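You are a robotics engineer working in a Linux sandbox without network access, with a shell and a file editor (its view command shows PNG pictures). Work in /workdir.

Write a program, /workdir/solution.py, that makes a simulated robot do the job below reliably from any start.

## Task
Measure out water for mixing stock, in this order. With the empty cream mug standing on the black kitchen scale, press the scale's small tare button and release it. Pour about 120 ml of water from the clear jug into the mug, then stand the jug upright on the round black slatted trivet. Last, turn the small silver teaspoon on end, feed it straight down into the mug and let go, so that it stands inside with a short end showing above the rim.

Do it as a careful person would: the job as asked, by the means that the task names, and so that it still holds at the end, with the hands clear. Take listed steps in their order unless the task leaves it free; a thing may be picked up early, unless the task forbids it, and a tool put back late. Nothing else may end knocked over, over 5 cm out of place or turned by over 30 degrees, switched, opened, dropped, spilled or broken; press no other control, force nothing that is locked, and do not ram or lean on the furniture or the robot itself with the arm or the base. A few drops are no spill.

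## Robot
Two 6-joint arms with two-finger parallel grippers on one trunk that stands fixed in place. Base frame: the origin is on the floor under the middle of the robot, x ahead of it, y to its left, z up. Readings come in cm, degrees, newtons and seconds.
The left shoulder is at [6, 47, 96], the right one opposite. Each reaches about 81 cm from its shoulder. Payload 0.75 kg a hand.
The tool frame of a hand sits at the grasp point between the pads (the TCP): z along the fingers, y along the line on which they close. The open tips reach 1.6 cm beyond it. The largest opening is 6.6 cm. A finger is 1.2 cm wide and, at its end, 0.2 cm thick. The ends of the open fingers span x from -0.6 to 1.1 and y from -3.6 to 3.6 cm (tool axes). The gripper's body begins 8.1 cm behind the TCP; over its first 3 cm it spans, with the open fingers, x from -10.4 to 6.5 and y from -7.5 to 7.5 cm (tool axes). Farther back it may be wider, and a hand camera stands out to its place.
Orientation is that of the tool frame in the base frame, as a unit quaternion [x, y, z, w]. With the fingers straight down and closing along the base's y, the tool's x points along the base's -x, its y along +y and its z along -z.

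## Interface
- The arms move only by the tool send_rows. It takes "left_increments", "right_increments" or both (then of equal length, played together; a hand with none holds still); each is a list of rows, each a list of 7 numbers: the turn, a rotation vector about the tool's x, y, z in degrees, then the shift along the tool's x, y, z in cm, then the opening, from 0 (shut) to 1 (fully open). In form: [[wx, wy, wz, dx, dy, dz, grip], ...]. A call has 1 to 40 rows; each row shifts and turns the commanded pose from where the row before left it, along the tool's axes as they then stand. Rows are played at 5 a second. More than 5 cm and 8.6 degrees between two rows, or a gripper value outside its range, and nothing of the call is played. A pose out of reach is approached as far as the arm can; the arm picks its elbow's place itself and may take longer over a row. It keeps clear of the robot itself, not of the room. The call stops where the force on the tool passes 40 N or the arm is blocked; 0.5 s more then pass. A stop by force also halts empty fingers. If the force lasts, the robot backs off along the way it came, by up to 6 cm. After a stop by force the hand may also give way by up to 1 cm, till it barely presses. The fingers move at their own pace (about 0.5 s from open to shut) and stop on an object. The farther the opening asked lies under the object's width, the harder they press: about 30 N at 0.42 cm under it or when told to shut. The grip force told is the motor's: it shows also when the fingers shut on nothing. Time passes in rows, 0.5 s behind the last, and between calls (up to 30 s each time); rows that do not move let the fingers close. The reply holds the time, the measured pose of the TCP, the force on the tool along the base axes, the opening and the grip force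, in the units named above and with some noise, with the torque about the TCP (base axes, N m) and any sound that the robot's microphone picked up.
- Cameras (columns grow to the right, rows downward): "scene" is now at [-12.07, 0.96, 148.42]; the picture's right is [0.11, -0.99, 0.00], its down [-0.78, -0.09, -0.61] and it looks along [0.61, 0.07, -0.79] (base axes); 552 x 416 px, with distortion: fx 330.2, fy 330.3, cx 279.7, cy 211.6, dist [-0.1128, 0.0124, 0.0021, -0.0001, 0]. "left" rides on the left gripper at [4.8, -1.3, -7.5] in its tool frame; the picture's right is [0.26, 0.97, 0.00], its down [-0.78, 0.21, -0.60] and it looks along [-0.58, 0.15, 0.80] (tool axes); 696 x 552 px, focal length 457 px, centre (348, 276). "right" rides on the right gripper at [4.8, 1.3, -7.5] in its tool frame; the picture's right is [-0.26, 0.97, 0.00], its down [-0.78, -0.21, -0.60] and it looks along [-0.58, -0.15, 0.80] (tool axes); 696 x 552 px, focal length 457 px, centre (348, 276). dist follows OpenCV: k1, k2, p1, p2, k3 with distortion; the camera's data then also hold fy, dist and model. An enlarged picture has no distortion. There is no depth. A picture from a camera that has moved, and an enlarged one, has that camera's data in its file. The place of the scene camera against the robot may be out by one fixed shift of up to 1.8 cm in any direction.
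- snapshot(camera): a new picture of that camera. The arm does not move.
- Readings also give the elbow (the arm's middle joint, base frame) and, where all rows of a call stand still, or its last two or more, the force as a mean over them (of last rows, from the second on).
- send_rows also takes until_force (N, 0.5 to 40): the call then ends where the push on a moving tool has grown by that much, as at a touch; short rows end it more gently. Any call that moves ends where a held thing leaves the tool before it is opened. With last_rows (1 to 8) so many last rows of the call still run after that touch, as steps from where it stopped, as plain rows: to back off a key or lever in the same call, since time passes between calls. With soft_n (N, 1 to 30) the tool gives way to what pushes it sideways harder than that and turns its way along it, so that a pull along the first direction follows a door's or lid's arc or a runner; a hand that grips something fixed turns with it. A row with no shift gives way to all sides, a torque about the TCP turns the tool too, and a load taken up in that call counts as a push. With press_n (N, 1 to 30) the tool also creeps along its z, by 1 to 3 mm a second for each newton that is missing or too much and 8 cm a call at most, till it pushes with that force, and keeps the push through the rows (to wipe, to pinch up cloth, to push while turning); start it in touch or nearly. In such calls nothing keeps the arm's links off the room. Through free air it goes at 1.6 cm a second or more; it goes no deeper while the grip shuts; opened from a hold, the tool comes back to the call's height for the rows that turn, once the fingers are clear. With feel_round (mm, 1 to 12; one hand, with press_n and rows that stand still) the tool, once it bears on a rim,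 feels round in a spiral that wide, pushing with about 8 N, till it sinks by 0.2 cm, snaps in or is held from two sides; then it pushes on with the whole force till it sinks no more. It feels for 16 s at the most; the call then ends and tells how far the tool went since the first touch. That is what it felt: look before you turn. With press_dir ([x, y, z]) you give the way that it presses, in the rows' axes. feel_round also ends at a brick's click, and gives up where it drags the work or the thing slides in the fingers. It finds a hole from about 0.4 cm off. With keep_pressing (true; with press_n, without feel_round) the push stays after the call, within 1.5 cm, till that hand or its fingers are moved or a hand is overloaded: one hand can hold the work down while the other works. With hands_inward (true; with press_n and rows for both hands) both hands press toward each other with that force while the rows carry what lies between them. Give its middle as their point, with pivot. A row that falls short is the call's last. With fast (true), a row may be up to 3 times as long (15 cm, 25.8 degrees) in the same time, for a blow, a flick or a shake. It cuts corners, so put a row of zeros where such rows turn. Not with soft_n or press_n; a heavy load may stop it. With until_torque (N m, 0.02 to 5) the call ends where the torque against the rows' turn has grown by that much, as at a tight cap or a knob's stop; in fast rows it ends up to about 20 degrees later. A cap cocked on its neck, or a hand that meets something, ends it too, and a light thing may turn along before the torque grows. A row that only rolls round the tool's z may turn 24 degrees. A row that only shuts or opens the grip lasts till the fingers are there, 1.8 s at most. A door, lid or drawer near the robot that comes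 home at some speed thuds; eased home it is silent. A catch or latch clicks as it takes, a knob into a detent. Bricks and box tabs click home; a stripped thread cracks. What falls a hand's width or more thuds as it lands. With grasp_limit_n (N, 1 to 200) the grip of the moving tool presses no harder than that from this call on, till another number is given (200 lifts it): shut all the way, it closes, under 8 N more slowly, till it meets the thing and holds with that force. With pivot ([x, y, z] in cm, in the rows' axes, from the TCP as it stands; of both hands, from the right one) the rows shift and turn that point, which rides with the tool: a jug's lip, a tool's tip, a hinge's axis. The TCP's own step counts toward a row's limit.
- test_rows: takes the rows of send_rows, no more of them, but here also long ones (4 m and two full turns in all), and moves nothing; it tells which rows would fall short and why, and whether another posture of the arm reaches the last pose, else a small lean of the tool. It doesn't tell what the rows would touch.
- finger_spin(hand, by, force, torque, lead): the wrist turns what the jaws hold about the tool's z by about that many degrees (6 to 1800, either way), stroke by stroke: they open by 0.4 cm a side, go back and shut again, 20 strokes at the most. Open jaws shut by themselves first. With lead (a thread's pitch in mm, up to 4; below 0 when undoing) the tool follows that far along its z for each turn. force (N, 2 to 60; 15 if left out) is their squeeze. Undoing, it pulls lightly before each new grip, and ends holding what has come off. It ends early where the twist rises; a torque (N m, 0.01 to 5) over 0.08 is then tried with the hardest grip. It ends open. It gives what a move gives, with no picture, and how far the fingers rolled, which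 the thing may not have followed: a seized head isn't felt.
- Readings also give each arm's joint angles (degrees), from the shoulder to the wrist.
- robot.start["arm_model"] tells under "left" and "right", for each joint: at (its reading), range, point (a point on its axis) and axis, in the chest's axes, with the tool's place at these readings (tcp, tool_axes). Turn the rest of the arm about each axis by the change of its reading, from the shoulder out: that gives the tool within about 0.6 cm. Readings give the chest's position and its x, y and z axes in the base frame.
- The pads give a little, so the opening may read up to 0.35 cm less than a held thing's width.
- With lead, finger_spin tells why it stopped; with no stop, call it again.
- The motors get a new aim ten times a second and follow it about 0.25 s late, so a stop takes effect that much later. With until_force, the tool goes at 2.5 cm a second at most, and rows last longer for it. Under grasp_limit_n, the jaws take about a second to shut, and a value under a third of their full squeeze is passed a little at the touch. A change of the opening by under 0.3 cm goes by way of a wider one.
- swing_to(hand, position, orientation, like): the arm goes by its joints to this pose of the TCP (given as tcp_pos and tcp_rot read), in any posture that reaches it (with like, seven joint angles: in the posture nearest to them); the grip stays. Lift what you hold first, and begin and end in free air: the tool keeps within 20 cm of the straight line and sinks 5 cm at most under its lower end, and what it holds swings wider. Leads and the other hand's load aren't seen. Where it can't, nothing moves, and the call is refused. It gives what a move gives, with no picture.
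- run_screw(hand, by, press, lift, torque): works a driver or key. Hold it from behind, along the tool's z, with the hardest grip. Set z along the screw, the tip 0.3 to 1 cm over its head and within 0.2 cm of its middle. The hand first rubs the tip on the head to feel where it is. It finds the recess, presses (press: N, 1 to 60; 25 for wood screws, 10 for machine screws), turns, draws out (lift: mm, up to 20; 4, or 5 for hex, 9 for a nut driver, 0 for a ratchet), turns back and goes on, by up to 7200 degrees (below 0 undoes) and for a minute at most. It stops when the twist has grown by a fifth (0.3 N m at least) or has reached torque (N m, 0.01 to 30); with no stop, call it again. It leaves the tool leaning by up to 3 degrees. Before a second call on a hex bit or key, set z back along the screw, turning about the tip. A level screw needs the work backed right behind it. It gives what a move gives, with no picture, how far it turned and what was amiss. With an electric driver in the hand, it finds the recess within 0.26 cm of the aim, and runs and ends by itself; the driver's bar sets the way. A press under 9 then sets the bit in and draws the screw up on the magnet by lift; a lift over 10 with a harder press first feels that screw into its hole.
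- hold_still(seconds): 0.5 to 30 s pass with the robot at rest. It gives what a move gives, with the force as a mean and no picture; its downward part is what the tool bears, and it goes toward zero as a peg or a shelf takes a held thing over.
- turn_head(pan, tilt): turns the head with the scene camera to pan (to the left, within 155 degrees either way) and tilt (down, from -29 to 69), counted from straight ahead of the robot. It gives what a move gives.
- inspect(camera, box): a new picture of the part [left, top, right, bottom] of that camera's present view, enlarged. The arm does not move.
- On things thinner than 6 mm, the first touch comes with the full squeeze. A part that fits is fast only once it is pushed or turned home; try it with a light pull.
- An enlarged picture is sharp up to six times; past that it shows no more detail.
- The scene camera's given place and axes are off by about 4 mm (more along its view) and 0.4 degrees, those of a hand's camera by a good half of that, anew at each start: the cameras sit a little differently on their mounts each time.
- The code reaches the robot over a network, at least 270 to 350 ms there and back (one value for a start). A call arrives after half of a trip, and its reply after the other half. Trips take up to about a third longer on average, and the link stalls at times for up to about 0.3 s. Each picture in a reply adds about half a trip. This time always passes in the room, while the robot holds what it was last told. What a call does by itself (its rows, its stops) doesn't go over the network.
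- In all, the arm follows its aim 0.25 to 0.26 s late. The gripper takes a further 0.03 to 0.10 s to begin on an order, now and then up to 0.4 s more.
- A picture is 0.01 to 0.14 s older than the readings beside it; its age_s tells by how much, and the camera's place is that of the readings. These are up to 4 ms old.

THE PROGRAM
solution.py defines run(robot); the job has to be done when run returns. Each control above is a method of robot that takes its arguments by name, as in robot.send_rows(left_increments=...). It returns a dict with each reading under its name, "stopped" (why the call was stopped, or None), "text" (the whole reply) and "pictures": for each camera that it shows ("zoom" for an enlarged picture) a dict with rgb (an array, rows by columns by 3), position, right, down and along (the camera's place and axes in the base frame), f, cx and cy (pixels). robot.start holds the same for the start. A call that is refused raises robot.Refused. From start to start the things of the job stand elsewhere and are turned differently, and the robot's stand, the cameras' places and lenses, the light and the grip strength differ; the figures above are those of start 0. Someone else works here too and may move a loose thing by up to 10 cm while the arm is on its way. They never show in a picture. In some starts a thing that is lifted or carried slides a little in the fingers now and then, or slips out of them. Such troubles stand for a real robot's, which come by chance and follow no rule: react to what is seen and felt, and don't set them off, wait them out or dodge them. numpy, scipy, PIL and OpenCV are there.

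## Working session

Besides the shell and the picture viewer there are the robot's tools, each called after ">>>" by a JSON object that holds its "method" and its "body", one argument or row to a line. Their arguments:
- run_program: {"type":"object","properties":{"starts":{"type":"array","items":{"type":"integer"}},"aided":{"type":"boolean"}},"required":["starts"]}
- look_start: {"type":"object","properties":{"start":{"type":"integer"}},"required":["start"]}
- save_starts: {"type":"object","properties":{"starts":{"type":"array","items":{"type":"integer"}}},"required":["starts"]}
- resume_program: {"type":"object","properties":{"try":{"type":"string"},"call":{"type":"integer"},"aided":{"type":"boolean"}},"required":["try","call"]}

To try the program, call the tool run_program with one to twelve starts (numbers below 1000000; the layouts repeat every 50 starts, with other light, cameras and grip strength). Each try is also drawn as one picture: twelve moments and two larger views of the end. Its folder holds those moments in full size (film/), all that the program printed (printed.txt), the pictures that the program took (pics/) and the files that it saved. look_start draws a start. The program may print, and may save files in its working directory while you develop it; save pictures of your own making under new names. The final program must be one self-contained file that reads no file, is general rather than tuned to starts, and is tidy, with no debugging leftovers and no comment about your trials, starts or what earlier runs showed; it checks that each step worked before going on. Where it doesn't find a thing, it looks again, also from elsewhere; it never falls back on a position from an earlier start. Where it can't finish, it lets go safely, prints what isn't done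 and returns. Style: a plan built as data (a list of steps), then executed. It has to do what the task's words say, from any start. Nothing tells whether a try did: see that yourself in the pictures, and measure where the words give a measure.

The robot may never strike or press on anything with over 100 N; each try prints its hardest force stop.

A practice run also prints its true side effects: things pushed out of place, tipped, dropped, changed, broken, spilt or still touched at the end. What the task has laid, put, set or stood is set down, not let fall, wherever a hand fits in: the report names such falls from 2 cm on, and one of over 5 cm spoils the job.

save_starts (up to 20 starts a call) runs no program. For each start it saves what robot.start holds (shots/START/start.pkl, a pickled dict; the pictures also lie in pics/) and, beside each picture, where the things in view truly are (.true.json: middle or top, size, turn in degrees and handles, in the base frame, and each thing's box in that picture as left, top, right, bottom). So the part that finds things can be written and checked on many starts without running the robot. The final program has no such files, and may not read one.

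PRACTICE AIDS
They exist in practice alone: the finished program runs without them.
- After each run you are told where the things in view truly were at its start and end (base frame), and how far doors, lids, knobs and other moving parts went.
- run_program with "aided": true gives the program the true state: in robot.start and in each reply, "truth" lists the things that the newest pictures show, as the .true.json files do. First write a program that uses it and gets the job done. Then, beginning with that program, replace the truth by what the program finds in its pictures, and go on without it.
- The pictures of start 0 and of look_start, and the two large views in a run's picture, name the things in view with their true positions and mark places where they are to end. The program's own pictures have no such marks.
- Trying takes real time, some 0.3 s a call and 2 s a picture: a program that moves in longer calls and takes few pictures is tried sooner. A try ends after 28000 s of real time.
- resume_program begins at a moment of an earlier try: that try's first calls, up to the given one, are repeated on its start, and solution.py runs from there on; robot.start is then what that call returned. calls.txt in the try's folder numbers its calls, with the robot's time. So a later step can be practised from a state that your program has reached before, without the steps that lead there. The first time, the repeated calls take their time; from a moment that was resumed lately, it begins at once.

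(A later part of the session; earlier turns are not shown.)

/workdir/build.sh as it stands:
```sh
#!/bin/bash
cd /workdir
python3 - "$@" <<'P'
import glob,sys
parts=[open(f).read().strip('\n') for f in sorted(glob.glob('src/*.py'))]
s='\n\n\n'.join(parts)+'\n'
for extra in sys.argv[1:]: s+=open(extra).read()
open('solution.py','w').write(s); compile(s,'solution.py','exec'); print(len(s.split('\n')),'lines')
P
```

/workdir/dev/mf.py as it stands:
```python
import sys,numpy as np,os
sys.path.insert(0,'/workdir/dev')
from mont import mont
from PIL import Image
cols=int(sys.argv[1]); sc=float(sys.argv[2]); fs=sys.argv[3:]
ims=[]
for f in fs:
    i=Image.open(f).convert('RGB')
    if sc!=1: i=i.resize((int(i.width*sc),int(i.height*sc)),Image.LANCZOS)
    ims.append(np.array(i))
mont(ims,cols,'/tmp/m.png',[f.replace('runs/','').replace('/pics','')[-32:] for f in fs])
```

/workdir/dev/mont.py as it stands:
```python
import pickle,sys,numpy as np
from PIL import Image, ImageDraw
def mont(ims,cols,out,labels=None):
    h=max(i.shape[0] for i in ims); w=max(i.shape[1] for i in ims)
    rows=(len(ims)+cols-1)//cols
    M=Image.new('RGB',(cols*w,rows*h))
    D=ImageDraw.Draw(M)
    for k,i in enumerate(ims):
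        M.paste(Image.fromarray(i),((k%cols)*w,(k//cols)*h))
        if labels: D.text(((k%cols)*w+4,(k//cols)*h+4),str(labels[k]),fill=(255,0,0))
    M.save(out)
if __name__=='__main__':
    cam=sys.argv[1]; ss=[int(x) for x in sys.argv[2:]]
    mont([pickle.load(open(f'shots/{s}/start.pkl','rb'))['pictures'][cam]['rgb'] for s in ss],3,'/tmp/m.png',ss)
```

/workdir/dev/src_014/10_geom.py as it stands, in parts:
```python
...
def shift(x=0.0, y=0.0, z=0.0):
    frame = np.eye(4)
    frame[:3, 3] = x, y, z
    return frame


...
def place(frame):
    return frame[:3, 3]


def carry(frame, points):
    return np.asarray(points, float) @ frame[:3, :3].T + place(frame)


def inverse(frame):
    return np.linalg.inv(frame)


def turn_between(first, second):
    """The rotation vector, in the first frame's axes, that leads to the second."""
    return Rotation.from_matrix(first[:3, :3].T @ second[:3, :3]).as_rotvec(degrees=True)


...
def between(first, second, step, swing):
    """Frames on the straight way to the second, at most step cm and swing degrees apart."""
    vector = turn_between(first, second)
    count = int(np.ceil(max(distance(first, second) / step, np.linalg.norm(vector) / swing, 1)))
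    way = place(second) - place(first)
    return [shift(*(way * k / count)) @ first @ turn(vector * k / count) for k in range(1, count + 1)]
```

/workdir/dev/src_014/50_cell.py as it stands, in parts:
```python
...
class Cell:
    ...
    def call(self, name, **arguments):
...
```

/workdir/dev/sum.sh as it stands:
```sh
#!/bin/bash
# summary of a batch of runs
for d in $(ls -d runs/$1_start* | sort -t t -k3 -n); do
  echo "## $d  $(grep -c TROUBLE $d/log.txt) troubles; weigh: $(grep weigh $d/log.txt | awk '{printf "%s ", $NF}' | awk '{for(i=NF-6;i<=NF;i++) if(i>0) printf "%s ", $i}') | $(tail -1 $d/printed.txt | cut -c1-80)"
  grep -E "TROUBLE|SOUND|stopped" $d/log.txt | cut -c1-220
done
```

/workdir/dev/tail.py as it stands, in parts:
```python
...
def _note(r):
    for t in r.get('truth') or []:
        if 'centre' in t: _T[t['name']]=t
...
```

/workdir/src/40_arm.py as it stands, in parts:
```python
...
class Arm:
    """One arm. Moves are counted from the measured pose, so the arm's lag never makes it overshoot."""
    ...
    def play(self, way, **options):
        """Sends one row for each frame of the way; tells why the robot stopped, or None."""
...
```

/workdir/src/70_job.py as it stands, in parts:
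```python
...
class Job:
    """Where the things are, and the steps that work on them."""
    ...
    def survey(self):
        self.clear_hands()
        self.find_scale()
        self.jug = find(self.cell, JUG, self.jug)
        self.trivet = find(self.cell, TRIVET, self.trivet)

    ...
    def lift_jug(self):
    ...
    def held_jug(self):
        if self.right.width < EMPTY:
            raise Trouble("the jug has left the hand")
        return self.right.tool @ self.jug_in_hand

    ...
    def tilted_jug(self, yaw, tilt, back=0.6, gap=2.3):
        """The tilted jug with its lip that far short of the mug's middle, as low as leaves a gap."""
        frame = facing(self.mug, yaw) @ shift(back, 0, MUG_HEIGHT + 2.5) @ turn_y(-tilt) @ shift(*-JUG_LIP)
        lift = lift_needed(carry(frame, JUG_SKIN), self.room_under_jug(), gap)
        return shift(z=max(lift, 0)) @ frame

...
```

```bash
cd /workdir; dev/sum.sh 024; sed -n '/lift the jug/,/pick up the tea/p' runs/024_start25/log.txt | grep -v 'fit#.* mug\|weigh' | cut -c1-200 | awk 'NR>11' | cut -c1-190 | head -80
```

```text
## runs/024_start12  1 troubles; weigh: 121 121 121 121 121 313 145  | Done, with 120 g of water in the mug.
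[153 222.8] TROUBLE the hand's camera does not show the thing where it was
## runs/024_start16  0 troubles; weigh: 117 117 117 117 117 196 141  | Done, with 117 g of water in the mug.
## runs/024_start20  0 troubles; weigh: 119 118 118 118 118 255 142  | Done, with 118 g of water in the mug.
## runs/024_start25  0 troubles; weigh: 118 118 118 118 118 149 142  | Done, with 118 g of water in the mug.
## runs/024_start31  0 troubles; weigh: 121 121 121 121 121 336 145  | Done, with 121 g of water in the mug.
## runs/024_start32  6 troubles; weigh: 102 106 109 110 115 118 119  | Not done: pick up the teaspoon; stand the teaspoon in the mug; confirm that the 
[156 228.9]   left rows 25 pos [29.57, 13.36, 115.6] F [-7.4, 3.6, -8.6] w 0.0 q [32.6, -7.5, 0.0, 97.5, 55.0, 72.5, 113.2] stopped in row 18 (left hand): the held thing left the tool; the commanded pose is now the measu
[156 228.9] TROUBLE the left arm did not get there: stopped in row 18 (left hand): the held thing left the tool; the commanded pose is now the measured one
[191 255.5] TROUBLE the teaspoon was not found
[224 281.6] TROUBLE the teaspoon was not found
[257 308.5] TROUBLE the teaspoon was not found
[290 334.7] TROUBLE the teaspoon was not found
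[323 361.7] TROUBLE the teaspoon was not found
## runs/024_start33  0 troubles; weigh: 123 124 123 123 123 199 147  | Done, with 123 g of water in the mug.
## runs/024_start34  0 troubles; weigh: 118 119 119 119 119 168 143  | Done, with 118 g of water in the mug.
## runs/024_start35  1 troubles; weigh: 121 121 121 121 121 176 145  | Done, with 121 g of water in the mug.
[162 224.0] TROUBLE the hand's camera does not show the thing where it was
## runs/024_start36  4 troubles; weigh: 117 117 117 117 117 279 141  | Done, with 117 g of water in the mug.
[165 247.0] TROUBLE the fingers missed the teaspoon
[220 325.8] TROUBLE the teaspoon does not reach the bottom of the mug
[252 358.8] TROUBLE the teaspoon does not reach the bottom of the mug
[282 388.9] TROUBLE the teaspoon does not reach the bottom of the mug
## runs/024_start37  0 troubles; weigh: 119 118 118 118 118 275 142  | Done, with 118 g of water in the mug.
## runs/024_start39  3 troubles; weigh: 116 116 117 116 116 521 140  | Done, with 116 g of water in the mug.
[150 198.3] TROUBLE the hand's camera does not show the thing where it was
[168 233.7] TROUBLE the fingers missed the teaspoon
[187 271.8]   left rows 40 pos [42.09, 48.4, 104.32] F [3.9, 0.3, 5.7] w 0.0 q [-2.5, 2.0, 0.0, 90.8, 0.6, 89.6, -121.1] stopped in row 7 (left hand): the held thing left the tool; the commanded pose is now the measured 
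[187 271.8] TROUBLE the left arm did not get there: stopped in row 7 (left hand): the held thing left the tool; the commanded pose is now the measured one
[ 53 109.5]   right rows 6 pos [35.08, -29.84, 94.11] F [-7.3, -6.0, 4.6] w 2.99 q [64.2, 4.6, 0.0, 143.4, -90.5, 69.4, 147.1]  
[ 54 110.6]   right rows 1 pos [35.34, -29.9, 94.07] F [-7.7, -7.7, 2.7] w 2.99 q [63.5, 4.7, 0.0, 143.0, -90.4, 69.0, 146.4]  
[ 55 111.6]   right rows 1 pos [35.42, -29.8, 94.13] F [-6.9, -9.1, 1.9] w 2.99 q [63.5, 4.8, 0.0, 142.5, -90.1, 69.0, 146.1]  
[ 56 113.3]   right rows 3 pos [35.44, -29.79, 94.17] F [-4.6, -8.2, 2.6] w 0.48 q [63.5, 4.8, 0.0, 142.3, -89.8, 69.1, 146.5]  
[ 57 115.5]   right rows 7 pos [35.38, -30.34, 96.63] F [5.2, 12.7, -14.3] w 0.44 q [63.0, -1.2, 0.0, 142.5, -88.2, 68.6, 140.8]  
[ 58 115.5] fit#14 jug m=0.73 at [ 35.9 -21.7  87.4] yaw -108 lean 5 moved [0.2 0.1 0.5] [-3.1 -4.  -0.4] ctr [ 36.  -22.9  94.7] | water jug:[36.4, -22.6, 94.3] yaw -107.0 tilt 4 z [86.4, 1
[ 58 115.5] fit#15 jug m=0.74 at [ 35.8 -21.7  87.4] yaw -108 lean 5 moved [0.2 0.2 0.6] [-3.5 -4.4 -0.8] ctr [ 35.9 -22.9  94.8] | water jug:[36.4, -22.6, 94.3] yaw -107.0 tilt 4 z [86.4, 1
[ 58 115.5] === pour 120 ml into the mug
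[ 59 115.5] fit#16 panel m=0.71 at [36.1  1.7 85. ] yaw -0 lean 0 moved [ 0. -0.  0.] [ 0.  0. -0.]  | kitchen scale:[36.3, 2.0, 85.9] yaw -90.0 tilt 0 z [85.0, 86.8]
[ 61 126.9]   right rows 36 pos [42.11, -15.7, 112.32] F [-5.4, -13.9, -9.0] w 0.44 q [60.4, -1.1, 0.0, 108.8, -86.1, 53.2, 71.5]  
[ 65 126.9] fit#19 jug m=0.39 at [ 38.8 -14.2  99.1] yaw -80 lean 33 moved [-0.5 -0.8 -0.9] [-5.   1.8  0.2] ctr [ 38.9 -11.6 106.1] | water jug:[39.2, -11.3, 105.8] yaw -77.0 tilt 35 z [94.
[ 65 126.9] fit#20 jug m=0.54 at [ 38.1 -14.4  99.1] yaw -83 lean 36 moved [-0.  -0.7 -1. ] [-13.6   0.6  -1.9] ctr [ 39.2 -11.5 105.9] | water jug:[39.2, -11.3, 105.8] yaw -77.0 tilt 35 z [
[ 66 132.8]   right rows 8 pos [42.32, -12.8, 111.35] F [-0.7, 0.6, 1.8] w 0.44 q [60.2, 2.1, 0.0, 113.7, -108.1, 49.8, 84.1]  
[ 69 132.8] fit#22 jug m=0.61 at [ 40.5 -13.2  97.6] yaw -79 lean 41 moved [-0.1  0.   0. ] [ 0.1 -0.7  1.1] ctr [ 39.9  -9.7 104.2] | water jug:[40.1, -9.4, 103.9] yaw -75.0 tilt 40 z [92.6
[ 69 132.8] fit#23 jug m=0.61 at [ 40.4 -13.2  97.7] yaw -76 lean 41 moved [0.2 0.1 0.1] [ 0.1 -0.9  3.4] ctr [ 39.9  -9.7 104.3] | water jug:[40.1, -9.4, 103.9] yaw -75.0 tilt 40 z [92.6, 1
[ 70 137.0]   right rows 3 pos [42.36, -12.72, 110.55] F [-1.5, -5.5, -1.5] w 0.44 q [60.4, 3.2, 0.0, 114.0, -108.5, 50.9, 80.9]  
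[ 73 137.0] fit#25 jug m=0.62 at [ 40.7 -14.2  97. ] yaw -79 lean 46 moved [0.  0.1 0.1] [-0.1 -0.3  0.9] ctr [ 40.  -10.2 103.2] | water jug:[40.3, -9.9, 102.9] yaw -75.0 tilt 45 z [91.4, 1
[ 73 137.0] fit#26 jug m=0.63 at [ 40.6 -14.2  97. ] yaw -76 lean 46 moved [0.3 0.1 0.2] [-0.1 -0.4  2.8] ctr [ 40.  -10.2 103.3] | water jug:[40.3, -9.9, 102.9] yaw -75.0 tilt 45 z [91.4, 1
[ 74 141.0]   right rows 2 pos [42.06, -12.29, 110.36] F [-5.2, -14.5, -6.2] w 0.44 q [61.5, 4.1, 0.0, 113.2, -107.5, 52.6, 77.3]  
[ 77 141.0] fit#28 jug m=0.63 at [ 40.6 -14.3  96.9] yaw -78 lean 49 moved [0.1 0.1 0.1] [0.2 0.4 0.6] ctr [ 39.9 -10.  103. ] | water jug:[40.2, -9.8, 102.6] yaw -76.0 tilt 48 z [91.1, 114.
[ 77 141.0] fit#29 jug m=0.64 at [ 40.7 -14.3  96.8] yaw -76 lean 48 moved [ 0.5  0.1 -0.1] [0.2 0.7 2.2] ctr [ 40.  -10.  102.9] | water jug:[40.2, -9.8, 102.6] yaw -76.0 tilt 48 z [91.1, 1
[ 78 145.0]   right rows 2 pos [41.92, -11.93, 110.73] F [-5.7, -14.4, -5.4] w 0.44 q [62.2, 4.7, 0.0, 112.3, -107.2, 54.1, 75.0]  
[ 80 146.5]   right rows 1 pos [41.93, -11.75, 110.8] F [-5.8, -14.1, -6.0] w 0.44 q [62.4, 5.1, 0.0, 111.8, -107.2, 54.4, 73.1]  
[ 82 148.0]   right rows 1 pos [41.87, -11.47, 110.72] F [-4.9, -15.0, -5.4] w 0.44 q [62.7, 5.5, 0.0, 111.3, -106.7, 54.5, 72.1]  
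[ 84 149.5]   right rows 1 pos [41.82, -11.34, 110.84] F [-5.6, -13.9, -7.3] w 0.44 q [62.9, 5.5, 0.0, 110.9, -106.2, 54.5, 70.8]  
[ 86 151.0]   right rows 1 pos [41.9, -11.26, 110.91] F [-6.0, -14.6, -5.9] w 0.44 q [62.9, 5.7, 0.0, 110.7, -106.1, 54.7, 70.2]  
[ 88 152.6]   right rows 1 pos [41.71, -11.05, 110.98] F [-5.3, -14.8, -6.8] w 0.44 q [63.3, 5.9, 0.0, 110.4, -106.2, 55.1, 68.8]  
[ 90 154.4]   right rows 1 pos [41.82, -10.99, 111.01] F [-6.8, -14.4, -6.3] w 0.44 q [63.3, 6.1, 0.0, 109.7, -105.1, 55.1, 66.9]  
[ 92 155.9]   right rows 1 pos [41.69, -10.65, 110.98] F [-6.6, -11.1, -7.0] w 0.44 q [63.6, 6.4, 0.0, 109.4, -105.0, 55.2, 66.4]  
[ 96 158.4]   right rows 1 pos [41.71, -10.6, 111.05] F [-4.5, -13.9, -4.2] w 0.44 q [63.6, 6.5, 0.0, 109.2, -105.0, 55.2, 65.8]  
[ 99 160.5]   right rows 1 pos [41.65, -10.46, 111.24] F [-5.5, -15.0, -6.2] w 0.44 q [63.8, 6.5, 0.0, 108.8, -105.0, 55.4, 64.0]  
[104 163.4]   right rows 1 pos [41.69, -10.19, 111.2] F [-4.7, -13.7, -6.2] w 0.44 q [63.9, 7.0, 0.0, 108.3, -104.9, 55.4, 63.4]  
[109 166.3]   right rows 1 pos [41.61, -10.14, 111.27] F [-4.7, -15.1, -5.6] w 0.44 q [64.2, 7.1, 0.0, 107.7, -103.4, 55.7, 61.4]  
[115 169.9]   right rows 1 pos [41.66, -10.03, 111.25] F [-5.4, -14.4, -4.8] w 0.44 q [64.3, 7.4, 0.0, 107.4, -103.5, 56.1, 60.9]  
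[123 174.6]   right rows 1 pos [41.5, -9.77, 111.47] F [-2.4, -7.0, -2.8] w 0.44 q [64.6, 7.5, 0.0, 107.2, -104.1, 56.2, 60.5]  
[130 178.6]   right rows 1 pos [41.48, -9.6, 111.41] F [-2.7, -2.8, -4.0] w 0.44 q [64.6, 7.5, 0.0, 107.1, -104.1, 55.7, 60.2]  
[133 180.7]   right rows 1 pos [41.52, -9.68, 111.24] F [-2.8, -6.0, -3.5] w 0.44 q [64.6, 7.6, 0.0, 107.1, -103.5, 55.7, 59.6]  
[136 183.1]   right rows 3 pos [42.21, -11.05, 111.72] F [6.9, 17.4, -6.8] w 0.44 q [62.7, 5.7, 0.0, 108.5, -103.9, 53.9, 66.9]  
[139 191.9]   right rows 26 pos [44.14, -23.8, 109.99] F [10.5, 13.0, -6.9] w 0.44 q [44.9, -8.9, 0.0, 131.8, -130.5, 43.9, 143.9]  
[139 191.9] === stand the jug on the trivet
[140 196.3]   right rows 18 pos [59.92, -24.11, 100.84] F [-12.5, -8.6, -0.6] w 0.44 q [34.4, 25.3, 0.0, 104.8, -131.3, 50.6, 150.2]  
[141 196.3] fit#30 jug m=0.62 at [ 58.9 -14.8  91.3] yaw -93 lean 1 moved [-0.1  0.   0.4] [1.1 0.  0.8] ctr [ 58.7 -16.6  98.5] | water jug:[59.3, -16.3, 98.2] yaw -92.0 tilt 3 z [90.5, 106
[141 196.3] fit#31 jug m=0.63 at [ 58.8 -14.8  91.3] yaw -93 lean 1 moved [-0.1  0.   0.5] [1.2 0.1 1.1] ctr [ 58.6 -16.6  98.6] | water jug:[59.3, -16.3, 98.2] yaw -92.0 tilt 3 z [90.5, 106
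[142 196.3] fit#32 trivet m=0.61 at [ 59.4 -15.1  85. ] yaw -12 lean 0 moved [0.1 0.  0. ] [0. 0. 0.]  | trivet:[59.5, -14.6, 85.9] yaw 82.0 tilt 0 z [85.0, 86.8]
[143 200.7]   right rows 6 pos [60.52, -24.35, 97.69] F [-11.4, -9.4, 1.5] w 0.44 q [34.5, 29.9, 0.0, 103.4, -130.0, 52.8, 149.8]  
[144 202.3]   right rows 4 pos [60.53, -24.23, 96.81] F [-11.5, -9.1, 3.9] w 0.44 q [34.7, 31.6, 0.0, 103.2, -130.9, 54.8, 152.4]  
[145 207.1]   right rows 20 pos [60.55, -24.03, 96.77] F [-5.7, -4.8, 5.9] w 0.44 q [34.8, 31.9, 0.0, 103.1, -131.7, 55.3, 153.4]  
[146 208.7]   right rows 3 pos [60.56, -24.03, 96.76] F [-6.1, -5.5, 2.8] w 3.03 q [34.8, 32.0, 0.0, 103.0, -131.6, 55.3, 154.1]  
[147 211.0]   right rows 7 pos [51.81, -23.25, 98.09] F [10.9, 7.5, -7.9] w 3.03 q [43.8, 21.6, 0.0, 118.5, -124.7, 62.5, 153.6]  
[148 218.7]   right rows 34 pos [27.53, -45.47, 116.92] F [1.5, 0.6, -8.4] w 3.03 q [3.3, -23.4, 0.0, 91.9, 1.0, 111.1, 3.8]  
[149 218.7] fit#33 jug m=0.54 at [ 60.2 -14.9  86.8] yaw -93 lean 0 moved [0.1 0.  0. ] [ 0.   0.  -0.6] ctr [ 60.1 -16.5  94. ] | water jug:[60.3, -16.0, 94.0] yaw -93.0 tilt 0 z [86.8, 101
[150 218.7] fit#34 trivet m=0.53 at [ 59.4 -15.1  85. ] yaw -12 lean 0 moved [-0. -0.  0.] [0. 0. 0.]  | trivet:[59.5, -14.6, 85.9] yaw 82.0 tilt 0 z [85.0, 86.8]
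[150 218.7] === pick up the teaspoon
```

View /workdir/runs/024_start25/film.png

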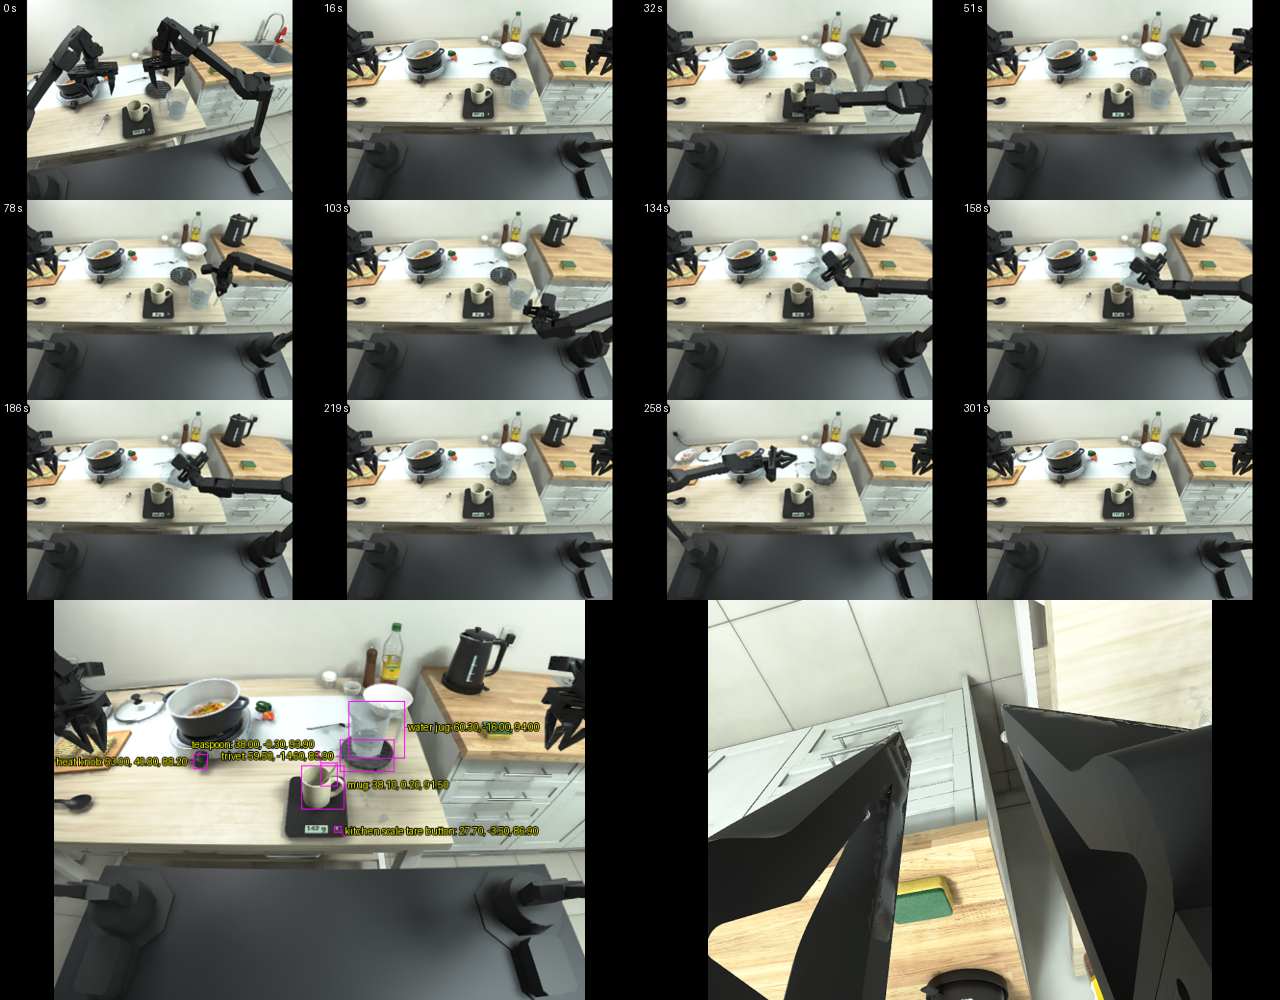

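```bash
cd /workdir && python3 dev/mf.py 3 0.62 runs/024_start25/fit014*.jpg runs/024_start25/fit016*.jpg runs/024_start25/fit019*.jpg runs/024_start25/fit033*.jpg runs/024_start25/fit034*.jpg runs/024_start25/fit035*.jpg; for s in 32 36 39; do echo "#### $s"; sed -n '/pick up the tea/,$p' runs/024_start$s/log.txt | grep -v 'fit#.* mug\|weigh\|panel' | sed 's/ q \[[^]]*\]//; s/ F \[[^]]*\]//' | cut -c1-215 | head -$([ $s = 32 ] && echo 22 || echo 62); done
```

```text
#### 32
[140 197.4] === pick up the teaspoon
[146 202.1] fit#40 spoon m=0.72 at [31.9 34.3 85. ] yaw 100 lean 0 moved [0.6 0.1 0. ] [0.  0.  2.3] ctr [31.9 34.3 85.7] | teaspoon:[32.1, 34.5, 85.7] yaw 99.0 tilt 0 z [85.0, 86.4]
[147 210.0]   left rows 24 pos [32.99, 29.25, 95.09] w 4.48  
[148 211.0]   left rows 1 pos [32.78, 29.32, 94.5] w 4.48  
[149 211.0] fit#41 spoon m=0.73 at [31.7 34.4 84.7] yaw 100 lean 0 moved [-0.2  0.2 -0.4] [-0.3 -0.1  0.7] ctr [31.7 34.4 85.4] | teaspoon:[32.1, 34.5, 85.7] yaw 99.0 tilt 0 z [85.0, 86.4]
[150 213.8]   left rows 6 pos [32.65, 29.41, 89.22] w 4.48  
[151 213.8] fit#42 spoon m=0.69 at [31.7 34.6 84.6] yaw 100 lean 1 moved [ 0.1  0.2 -0.1] [-0.1 -0.2 -0. ] ctr [31.7 34.6 85.3] | teaspoon:[32.1, 34.5, 85.7] yaw 99.0 tilt 0 z [85.0, 86.4]
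[152 215.8]   left rows 2 pos [32.58, 29.6, 87.31] w 2.78  
[153 220.6]   left rows 20 pos [32.65, 29.59, 86.72] w 2.8  
[154 222.2]   left rows 3 pos [32.48, 29.45, 86.68] w 0.79  
[155 224.6]   left rows 8 pos [32.09, 29.91, 90.06] w 0.79  
[155 224.6] === stand the teaspoon in the mug
[156 228.9]   left rows 25 pos [29.57, 13.36, 115.6] w 0.0 stopped in row 18 (left hand): the held thing left the tool; the commanded pose is now the measured one 
[156 228.9] TROUBLE the left arm did not get there: stopped in row 18 (left hand): the held thing left the tool; the commanded pose is now the measured one
[157 231.3]   left rows 3 pos [29.61, 13.49, 115.55] w 3.5  
[158 236.2]   left rows 20 pos [28.1, 44.98, 116.58] w 3.5  
[158 236.2] === pick up the teaspoon
[161 236.2] fit#45 spoon m=0.12 at [31.8 34.7 85. ] yaw 99 lean 0 moved [-0.2  0.5  0. ] [ 0.   0.  -1.2] ctr [31.8 34.7 85.7] | teaspoon:[26.8, 11.3, 87.4] yaw 11.0 tilt 13 z [86.3, 88.5]
[165 239.9] fit#46 spoon m=0.19 at [49.2  7.2 85. ] yaw -118 lean 0 moved [2.8 2.1 0. ] [0.  0.  1.9] ctr [49.2  7.2 85.7] | teaspoon:[26.8, 11.3, 87.4] yaw 11.0 tilt 13 z [86.3, 88.5]
[166 239.9] fit#47 spoon m=0.29 at [56.7 48.5 85. ] yaw -109 lean 0 moved [ 4.5 -1.1  0. ] [ 0.   0.  -3.8] ctr [56.7 48.5 85.7] | teaspoon:[26.8, 11.3, 87.4] yaw 11.0 tilt 13 z [86.3, 88.5]
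[167 239.9] fit#48 spoon m=0.11 at [48.1 43.9 85. ] yaw 58 lean 0 moved [-0.5  0.8  0. ] [0.  0.  5.2] ctr [48.1 43.9 85.7] | teaspoon:[26.8, 11.3, 87.4] yaw 11.0 tilt 13 z [86.3, 88.5]
[168 239.9] fit#49 spoon m=0.16 at [47.5 13.4 85. ] yaw 159 lean 0 moved [ 0.9 -0.4  0. ] [0.  0.  1.5] ctr [47.5 13.4 85.7] | teaspoon:[26.8, 11.3, 87.4] yaw 11.0 tilt 13 z [86.3, 88.5]
#### 36
[147 214.4] === pick up the teaspoon
[153 219.6] fit#37 spoon m=0.72 at [30.6 21.4 85. ] yaw 115 lean 0 moved [0.2 0.  0. ] [0.  0.  2.6] ctr [30.6 21.4 85.7] | teaspoon:[30.9, 21.1, 85.7] yaw 115.0 tilt 0 z [85.0, 86.4]
[154 228.7]   left rows 29 pos [32.6, 16.62, 95.15] w 4.48  
[155 229.8]   left rows 1 pos [32.66, 16.67, 94.45] w 4.48  
[156 229.8] fit#38 spoon m=0.56 at [32.4 21.6 84.9] yaw 112 lean 1 moved [ 1.5  0.1 -0.2] [ 0.2 -0.8 -3.5] ctr [32.4 21.6 85.6] | teaspoon:[30.9, 21.1, 85.7] yaw 115.0 tilt 0 z [85.0, 86.4]
[157 232.6]   left rows 6 pos [34.41, 16.95, 89.29] w 4.48  
[158 233.7]   left rows 1 pos [34.49, 16.93, 89.15] w 4.48  
[159 234.7]   left rows 1 pos [34.28, 16.89, 89.09] w 4.48  
[160 234.7] fit#39 spoon m=0.52 at [32.  21.2 84.8] yaw 110 lean 1 moved [-0.5 -0.4 -0.1] [-0.2 -0.2 -1.1] ctr [32.  21.2 85.5] | teaspoon:[30.9, 21.1, 85.7] yaw 115.0 tilt 0 z [85.0, 86.4]
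[161 237.0]   left rows 2 pos [33.75, 16.31, 88.17] w 2.78  
[162 238.1]   left rows 1 pos [33.78, 16.44, 87.45] w 2.78  
[163 242.9]   left rows 20 pos [33.75, 16.46, 86.56] w 2.75  
[164 244.6]   left rows 3 pos [33.84, 16.46, 86.63] w 0.0  
[165 247.0]   left rows 8 pos [33.32, 16.93, 89.56] w 0.0  
[165 247.0] TROUBLE the fingers missed the teaspoon
[166 248.7]   left rows 3 pos [33.39, 16.88, 89.67] w 3.51  
[167 251.3]   left rows 8 pos [33.69, 16.48, 100.99] w 3.51  
[168 257.1]   left rows 25 pos [27.93, 45.47, 117.41] w 3.51  
[168 257.1] === pick up the teaspoon
[171 257.1] fit#42 spoon m=0.70 at [30.5 21.7 85. ] yaw 115 lean 0 moved [-0.1  0.3  0. ] [ 0.   0.  -0.2] ctr [30.5 21.7 85.7] | teaspoon:[30.8, 21.4, 85.7] yaw 116.0 tilt 5 z [84.9, 86.5]
[172 266.0]   left rows 28 pos [32.23, 17.08, 95.16] w 4.51  
[173 267.1]   left rows 1 pos [32.36, 17.19, 94.16] w 4.51  
[174 268.1]   left rows 1 pos [32.6, 17.15, 94.41] w 4.51  
[175 269.2]   left rows 1 pos [32.67, 17.1, 94.48] w 4.51  
[176 269.2] fit#43 spoon m=0.73 at [32.4 22.  84.6] yaw 111 lean 0 moved [ 1.5  0.2 -0.4] [-0.2 -0.3 -3.9] ctr [32.4 22.  85.3] | teaspoon:[30.8, 21.4, 85.7] yaw 116.0 tilt 5 z [84.9, 86.5]
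[177 272.1]   left rows 6 pos [34.42, 16.92, 89.93] w 4.51  
[178 273.4]   left rows 1 pos [34.31, 17.26, 89.18] w 4.51  
[179 273.4] fit#44 spoon m=0.63 at [31.7 21.9 84.4] yaw 110 lean 1 moved [-0.8 -0.2 -0.2] [-0.3  0.  -1. ] ctr [31.7 21.9 85.1] | teaspoon:[30.8, 21.4, 85.7] yaw 116.0 tilt 5 z [84.9, 86.5]
[180 275.7]   left rows 3 pos [33.52, 17.19, 87.05] w 2.81  
[181 276.8]   left rows 1 pos [33.35, 17.05, 87.0] w 2.81  
[182 278.0]   left rows 1 pos [33.28, 17.02, 86.99] w 2.81  
[183 282.9]   left rows 20 pos [33.35, 16.98, 86.56] w 2.78  
[184 284.6]   left rows 3 pos [33.37, 17.02, 86.53] w 0.19  
[185 287.1]   left rows 8 pos [32.95, 17.52, 89.53] w 0.19  
[185 287.1] === stand the teaspoon in the mug
[186 293.1]   left rows 25 pos [40.06, 5.95, 114.32] w 0.19  
[187 294.5]   left rows 3 pos [40.39, 5.55, 111.39] w 0.19  
[189 294.5] fit#46 spoon m=0.56 at [ 42.4   6.7 106.9] yaw 2 lean 83 moved [2.  2.1 0.7] [ 0.5 -6.1 -0.2] ctr [ 43.1   6.7 107. ] | teaspoon:[42.6, 6.4, 109.0] yaw -113.0 tilt 90 z [102.0, 116.0]
[189 294.5] fit#47 spoon m=0.47 at [ 44.4   6.8 107.3] yaw 0 lean 96 moved [2.7 2.1 0.9] [-0.2  5.5  0.3] ctr [ 43.7   6.8 107.2] | teaspoon:[42.6, 6.4, 109.0] yaw -113.0 tilt 90 z [102.0, 116.0]
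[190 298.1]   left rows 3 pos [38.45, 3.41, 110.32] w 0.19  
[191 299.2]   left rows 1 pos [38.41, 3.26, 109.97] w 0.19  
[192 300.5]   left rows 2 pos [38.2, 3.39, 110.53] w 0.19  
[194 300.5] fit#49 spoon m=0.52 at [ 40.1   4.4 105.9] yaw -43 lean 90 moved [ 0.4 -0.1  0.1] [ 0.2 -1.1 -0.9] ctr [ 40.8   4.5 105.9] | teaspoon:[40.0, 4.1, 108.3] yaw -173.0 tilt 82 z [101.3, 115.3]
[194 300.5] fit#50 spoon m=0.49 at [ 42.    4.6 106. ] yaw -15 lean 91 moved [ 0.8 -0.1  0.2] [-0.   1.4  0.8] ctr [ 41.3   4.5 106. ] | teaspoon:[40.0, 4.1, 108.3] yaw -173.0 tilt 82 z [101.3, 115.3]
[195 304.2]   left rows 4 pos [37.7, 3.82, 109.87] w 0.19  
[197 306.6]   left rows 5 pos [37.85, 3.71, 106.64] w 0.19  
[199 308.7]   left rows 4 pos [38.0, 3.5, 103.97] w 0.19  
[201 311.1]   left rows 5 pos [37.73, 3.54, 100.77] w 0.19  
[203 312.8]   left rows 1 pos [37.72, 3.54, 100.32] w 0.19  
[205 314.4]   left rows 1 pos [37.84, 3.61, 99.83] w 0.19  
[207 316.0]   left rows 1 pos [37.85, 3.59, 99.46] w 0.19  
[209 317.5]   left rows 1 pos [37.89, 3.56, 99.09] w 0.19  
[211 319.1]   left rows 1 pos [37.76, 3.56, 98.83] w 0.19  
[213 321.0]   left rows 1 pos [37.95, 3.53, 98.38] w 0.19  
[215 322.6]   left rows 1 pos [37.89, 3.52, 98.14] w 0.19  
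[217 324.2]   left rows 1 pos [37.85, 3.5, 97.69] w 0.19  
[219 325.8]   left rows 1 pos [37.92, 3.59, 97.22] w 0.19  
[220 325.8] TROUBLE the teaspoon does not reach the bottom of the mug
[220 325.8] === pick up the teaspoon
[220 325.8] === stand the teaspoon in the mug
[221 330.4]   left rows 16 pos [37.97, 3.56, 111.56] w 0.19  
[222 331.5]   left rows 1 pos [37.72, 3.58, 110.81] w 0.19  
#### 39
[137 179.2] === pick up the teaspoon
[143 184.6] fit#37 spoon m=0.68 at [32.9 38.6 85. ] yaw -121 lean 0 moved [0.8 0.7 0. ] [ 0.   0.  -0.5] ctr [32.9 38.6 85.7] | teaspoon:[33.2, 38.1, 85.7] yaw -121.0 tilt 0 z [85.0, 86.4]
[144 192.2]   left rows 22 pos [35.34, 43.28, 95.34] w 4.48  
[145 193.2]   left rows 1 pos [35.5, 42.97, 94.44] w 4.48  
[146 193.2] fit#38 spoon m=0.69 at [33.4 38.7 84.5] yaw -119 lean 1 moved [ 0.4  0.2 -0.4] [-0.8  0.3  1.5] ctr [33.4 38.7 85.2] | teaspoon:[33.2, 38.1, 85.7] yaw -121.0 tilt 0 z [85.0, 86.4]
[147 196.2]   left rows 6 pos [36.05, 43.02, 89.21] w 4.48  
[148 197.3]   left rows 1 pos [35.84, 43.15, 88.96] w 4.48  
[149 198.3]   left rows 1 pos [35.82, 43.19, 88.94] w 4.48  
[150 198.3] fit#39 spoon m=0.05 at [33.9 38.6 84.5] yaw -119 lean 1 moved [ 0.5 -0.2  0. ] [-0.   0.  -0.3] ctr [33.9 38.6 85.2] | teaspoon:[40.3, 44.2, 85.7] yaw -123.0 tilt 0 z [85.0, 86.4]
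[150 198.3] TROUBLE the hand's camera does not show the thing where it was
[151 201.7]   left rows 8 pos [35.77, 43.2, 99.72] w 4.48  
[152 206.7]   left rows 21 pos [27.74, 44.94, 116.98] w 4.48  
[152 206.7] === pick up the teaspoon
[155 206.7] fit#42 spoon m=0.04 at [33.6 38.2 85. ] yaw -120 lean 0 moved [ 0.7 -0.4  0. ] [0.  0.  0.5] ctr [33.6 38.2 85.7] | teaspoon:[40.3, 44.2, 85.7] yaw -123.0 tilt 0 z [85.0, 86.4]
[159 210.5] fit#43 spoon m=0.68 at [39.9 44.8 85. ] yaw -122 lean 0 moved [0.8 0.9 0. ] [ 0.   0.  -1.9] ctr [39.9 44.8 85.7] | teaspoon:[40.3, 44.2, 85.7] yaw -123.0 tilt 0 z [85.0, 86.4]
[160 218.6]   left rows 24 pos [42.9, 49.35, 95.52] w 4.48  
[161 219.7]   left rows 1 pos [42.63, 49.11, 94.62] w 4.48  
[162 219.7] fit#44 spoon m=0.66 at [40.3 44.5 84.5] yaw -120 lean 1 moved [ 0.3 -0.3 -0.4] [-0.7  0.3  1.4] ctr [40.3 44.5 85.2] | teaspoon:[40.3, 44.2, 85.7] yaw -123.0 tilt 0 z [85.0, 86.4]
[163 222.6]   left rows 6 pos [42.82, 48.78, 89.11] w 4.48  
[164 222.6] fit#45 spoon m=0.59 at [40.4 44.3 84.5] yaw -121 lean 1 moved [ 0.2 -0.2 -0. ] [-0.4 -0.3 -0.2] ctr [40.5 44.3 85.2] | teaspoon:[40.3, 44.2, 85.7] yaw -123.0 tilt 0 z [85.0, 86.4]
[165 224.8]   left rows 2 pos [42.98, 48.65, 87.35] w 2.78  
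[166 229.6]   left rows 20 pos [43.03, 48.61, 86.65] w 2.84  
[167 231.2]   left rows 3 pos [42.83, 48.78, 86.62] w 0.84  
[168 233.7]   left rows 8 pos [42.49, 48.59, 89.91] w 0.0  
[168 233.7] TROUBLE the fingers missed the teaspoon
[169 235.4]   left rows 3 pos [42.55, 48.58, 90.03] w 3.5  
[170 237.8]   left rows 8 pos [43.01, 48.63, 101.35] w 3.5  
[171 243.1]   left rows 22 pos [27.87, 45.21, 117.46] w 3.5  
[171 243.1] === pick up the teaspoon
[174 243.1] fit#48 spoon m=0.58 at [39.7 44.8 85. ] yaw -121 lean 0 moved [-0.2 -0.   0. ] [0.  0.  1.1] ctr [39.7 44.8 85.7] | teaspoon:[39.9, 44.1, 85.7] yaw -123.0 tilt 13 z [84.7, 86.8]
[175 251.4]   left rows 24 pos [42.27, 48.79, 95.81] w 4.5  
[176 252.7]   left rows 2 pos [42.39, 48.9, 94.37] w 4.5  
[177 253.7]   left rows 1 pos [42.31, 49.17, 94.33] w 4.5  
[178 254.8]   left rows 1 pos [42.0, 49.22, 94.41] w 4.5  
[179 254.8] fit#49 spoon m=0.53 at [40.2 44.7 85. ] yaw -119 lean 1 moved [ 0.4  0.  -0. ] [-0.2 -0.7  1.8] ctr [40.2 44.7 85.7] | teaspoon:[39.9, 44.1, 85.7] yaw -123.0 tilt 13 z [84.7, 86.8]
[180 257.5]   left rows 5 pos [43.06, 49.56, 90.15] w 4.5  
[181 258.6]   left rows 1 pos [42.69, 49.23, 89.47] w 4.5  
[182 258.6] fit#50 spoon m=0.47 at [40.3 44.5 85. ] yaw -119 lean 1 moved [ 0.1 -0.2 -0.1] [-0.1 -0.1 -0.1] ctr [40.3 44.5 85.7] | teaspoon:[39.9, 44.1, 85.7] yaw -123.0 tilt 13 z [84.7, 86.8]
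[183 260.6]   left rows 2 pos [42.83, 48.92, 87.76] w 2.8  
[184 265.5]   left rows 20 pos [42.87, 48.92, 86.67] w 2.82  
[185 267.1]   left rows 3 pos [42.78, 48.94, 86.66] w 0.8  
[186 269.6]   left rows 8 pos [42.22, 48.87, 90.06] w 0.8  
[186 269.6] === stand the teaspoon in the mug
[187 271.8]   left rows 40 pos [42.09, 48.4, 104.32] w 0.0 stopped in row 7 (left hand): the held thing left the tool; the commanded pose is now the measured one 
[187 271.8] TROUBLE the left arm did not get there: stopped in row 7 (left hand): the held thing left the tool; the commanded pose is now the measured one
[188 273.5]   left rows 3 pos [42.06, 48.44, 104.1] w 3.5  
[189 275.9]   left rows 8 pos [42.49, 48.69, 115.33] w 3.5  
[190 281.0]   left rows 21 pos [28.12, 44.86, 116.96] w 3.5  
[190 281.0] === pick up the teaspoon
[193 281.0] fit#53 spoon m=0.63 at [36.9 46.8 85. ] yaw -136 lean 0 moved [-2.8  2.   0. ] [  0.    0.  -14.8] ctr [36.9 46.8 85.7] | teaspoon:[37.9, 46.8, 85.8] yaw -137.0 tilt 176 z [84.7, 86.9]
[194 289.7]   left rows 26 pos [40.64, 50.35, 95.42] w 4.5  
[195 290.8]   left rows 1 pos [40.6, 50.34, 94.54] w 4.5  
[196 290.8] fit#54 spoon m=0.60 at [38.2 47.3 84.5] yaw -137 lean 1 moved [ 1.4  0.3 -0.4] [ 0.6  1.1 -1.8] ctr [38.2 47.3 85.2] | teaspoon:[37.9, 46.8, 85.8] yaw -137.0 tilt 176 z [84.7, 86.9]
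[197 293.7]   left rows 6 pos [41.95, 50.8, 89.13] w 4.5  
[198 293.7] fit#55 spoon m=0.47 at [38.3 46.8 84.3] yaw -138 lean 2 moved [ 0.2 -0.4 -0.1] [ 0.1  0.4 -0.3] ctr [38.3 46.8 85. ] | teaspoon:[37.9, 46.8, 85.8] yaw -137.0 tilt 176 z [84.7, 86.9]
[199 295.9]   left rows 2 pos [42.0, 50.39, 87.26] w 2.8  
[200 300.8]   left rows 20 pos [42.06, 50.4, 86.66] w 2.82  
[201 302.4]   left rows 3 pos [41.88, 50.67, 86.62] w 0.56  
[202 304.9]   left rows 8 pos [41.58, 50.39, 89.91] w 0.56  
[202 304.9] === stand the teaspoon in the mug
[203 313.7]   left rows 40 pos [38.1, 24.83, 106.25] w 0.56  
[204 319.8]   left rows 26 pos [34.94, 15.62, 113.41] w 0.56  
```

View /tmp/m.png

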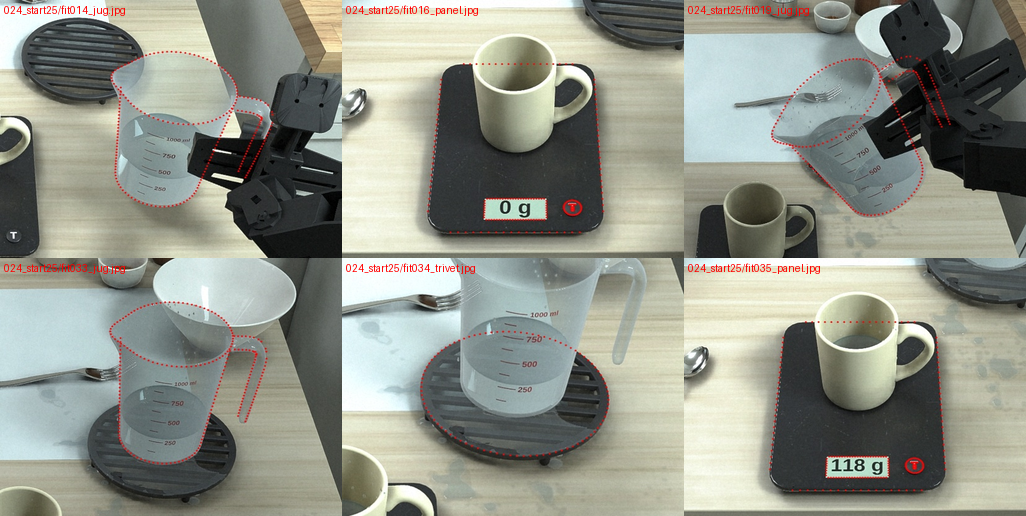

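```bash
cd /workdir && cat > dev/exp.py <<'E'

LIMIT=18
def _grip(self, opening):
    self.opening = opening
    self.play([self.tool] * 8, grasp_limit_n=LIMIT)
Arm.grip=_grip
def run(robot):
    j=Job(robot); _state['cell']=j.cell; _note(robot.start)
    j.survey(); j.lift_jug()
    def st(yaw):
        o=[j.tilted_jug(yaw,t,b,3.5) for t,b in ((0,2),(18,2),(36,0.6))]; return [o[0]@shift(8),*o]
    S=st(-80); W=[j.held_jug()]
    for s in S+S[::-1][1:]+S[1:]: W+=between(W[-1],s,1.2,2.5)
    W=[w@inverse(j.jug_in_hand) for w in W]
    for k in range(0,len(W)-1,4):
        r=j.cell.call('send_rows',right_increments=[[*map(float,turn_between(a,b)),*map(float,place(inverse(a)@b)),0] for a,b in zip(W[k:k+4],W[k+1:k+5])])
        f=r['time_s'],r['right_grip_force']
        r=robot.inspect(camera='scene',box=[220,90,440,255])
        t=[t for t in r.get('truth',[]) if t['name']=='water jug'][0]
        print(j.right.width,t['centre'][2],t['yaw'],t['tilt'],carry(inverse(j.right.tool),t['centre']),f)
E
./build.sh dev/tail.py dev/exp.py
```

```text
1335 lines
```

>>> {"method": "resume_program", "body": {
  "try": "014_start25",
  "call": 44,
  "aided": true
}}

```text
start 25: the program ran to its end; ended at 172 s after 65 calls; force stops 0; side effects: water jug is still touched; picture: runs/025_start25/film.png
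truly, at the start (base frame, cm): kitchen scale tare button middle [27.7, -3.5, 86.9], slid to -0.0 (shut 0.0, open 0.2); water jug middle [36.4, -19.1, 92.2], turned 93.0 degrees; mug middle [38.1, 0.2, 91.5], turned -90.0 degrees; trivet middle [59.5, -14.6, 85.9], turned 82.0 degrees; teaspoon middle [37.7, 21.9, 85.7], turned -22.0 degrees; kitchen scale middle [36.3, 2.0, 85.9], turned -90.0 degrees
truly, at the end (base frame, cm): kitchen scale tare button middle [27.7, -3.5, 86.9], slid to -0.0 (shut 0.0, open 0.2); water jug middle [39.6, -11.1, 106.2], turned -79.0 degrees; mug middle [38.1, 0.2, 91.5], turned -90.0 degrees; trivet middle [59.5, -14.6, 85.9], turned 82.0 degrees; teaspoon middle [37.7, 21.9, 85.7], turned -22.0 degrees; kitchen scale middle [36.3, 2.0, 85.9], turned -90.0 degrees; heat knob middle [53.0, 40.8, 88.2], turned to -0.0 degrees (shut 0.0, open -250.0); fork middle [74.8, -3.0, 86.1], turned -82.0 degrees
truly, parts that move: kitchen scale tare button slides from 0 (shut) to 2 (open) mm: -0 at the start, -0 to -0 on the way, -0 at the end; heat knob turns from 0 (shut) to -250 (open) degrees: -0 at the start, -0 to -0 on the way, -0 at the end; packet drawer slides from 0 (shut) to 330 (open) mm: 0 at the start, 0 to 0 on the way, 0 at the end
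0.48 97.4 -99.0 3 [ 2.6  7.7 -0.1] (128.8, 16.3)
0.48 101.2 -91.0 2 [ 2.7  7.6 -0.1] (130.9, 16.6)
0.48 104.9 -82.0 0 [ 2.7  7.6 -0.1] (133.1, 16.9)
0.48 107.4 -80.0 2 [ 2.8  7.5 -0.1] (135.2, 16.6)
0.48 107.7 -80.0 2 [ 2.8  7.5 -0.1] (137.3, 16.6)
0.48 106.7 -80.0 9 [ 2.9  7.5 -0.1] (139.4, 16.9)
0.48 106.7 -80.0 17 [ 3.   7.5 -0.2] (141.5, 17.4)
0.48 106.9 -80.0 25 [ 3.1  7.5 -0.1] (143.6, 16.8)
0.48 106.4 -81.0 34 [ 3.1  7.5 -0.2] (145.8, 16.8)
0.48 105.7 -80.0 27 [ 3.   7.4 -0.2] (148.0, 16.7)
0.48 106.1 -80.0 18 [ 3.   7.5 -0.1] (150.1, 16.1)
0.48 106.6 -80.0 9 [ 2.9  7.4 -0.1] (152.2, 16.8)
0.48 107.1 -79.0 1 [ 3.1  7.4 -0.4] (154.3, 17.0)
0.48 106.3 -79.0 2 [ 3.1  7.4 -0.3] (156.4, 17.1)
0.48 106.3 -79.0 2 [ 3.   7.4 -0.3] (158.6, 16.4)
0.48 107.4 -79.0 1 [ 3.1  7.5 -0.4] (160.7, 17.0)
0.48 107.4 -79.0 4 [ 3.1  7.5 -0.3] (162.7, 16.5)
0.48 106.8 -79.0 13 [ 3.2  7.4 -0.4] (164.8, 17.1)
0.48 107.0 -79.0 21 [ 3.3  7.4 -0.3] (167.1, 16.6)
0.44 106.5 -80.0 30 [ 3.3  7.5 -0.4] (169.2, 16.0)
0.44 106.2 -79.0 34 [ 3.4  7.5 -0.3] (171.2, 16.0)
```

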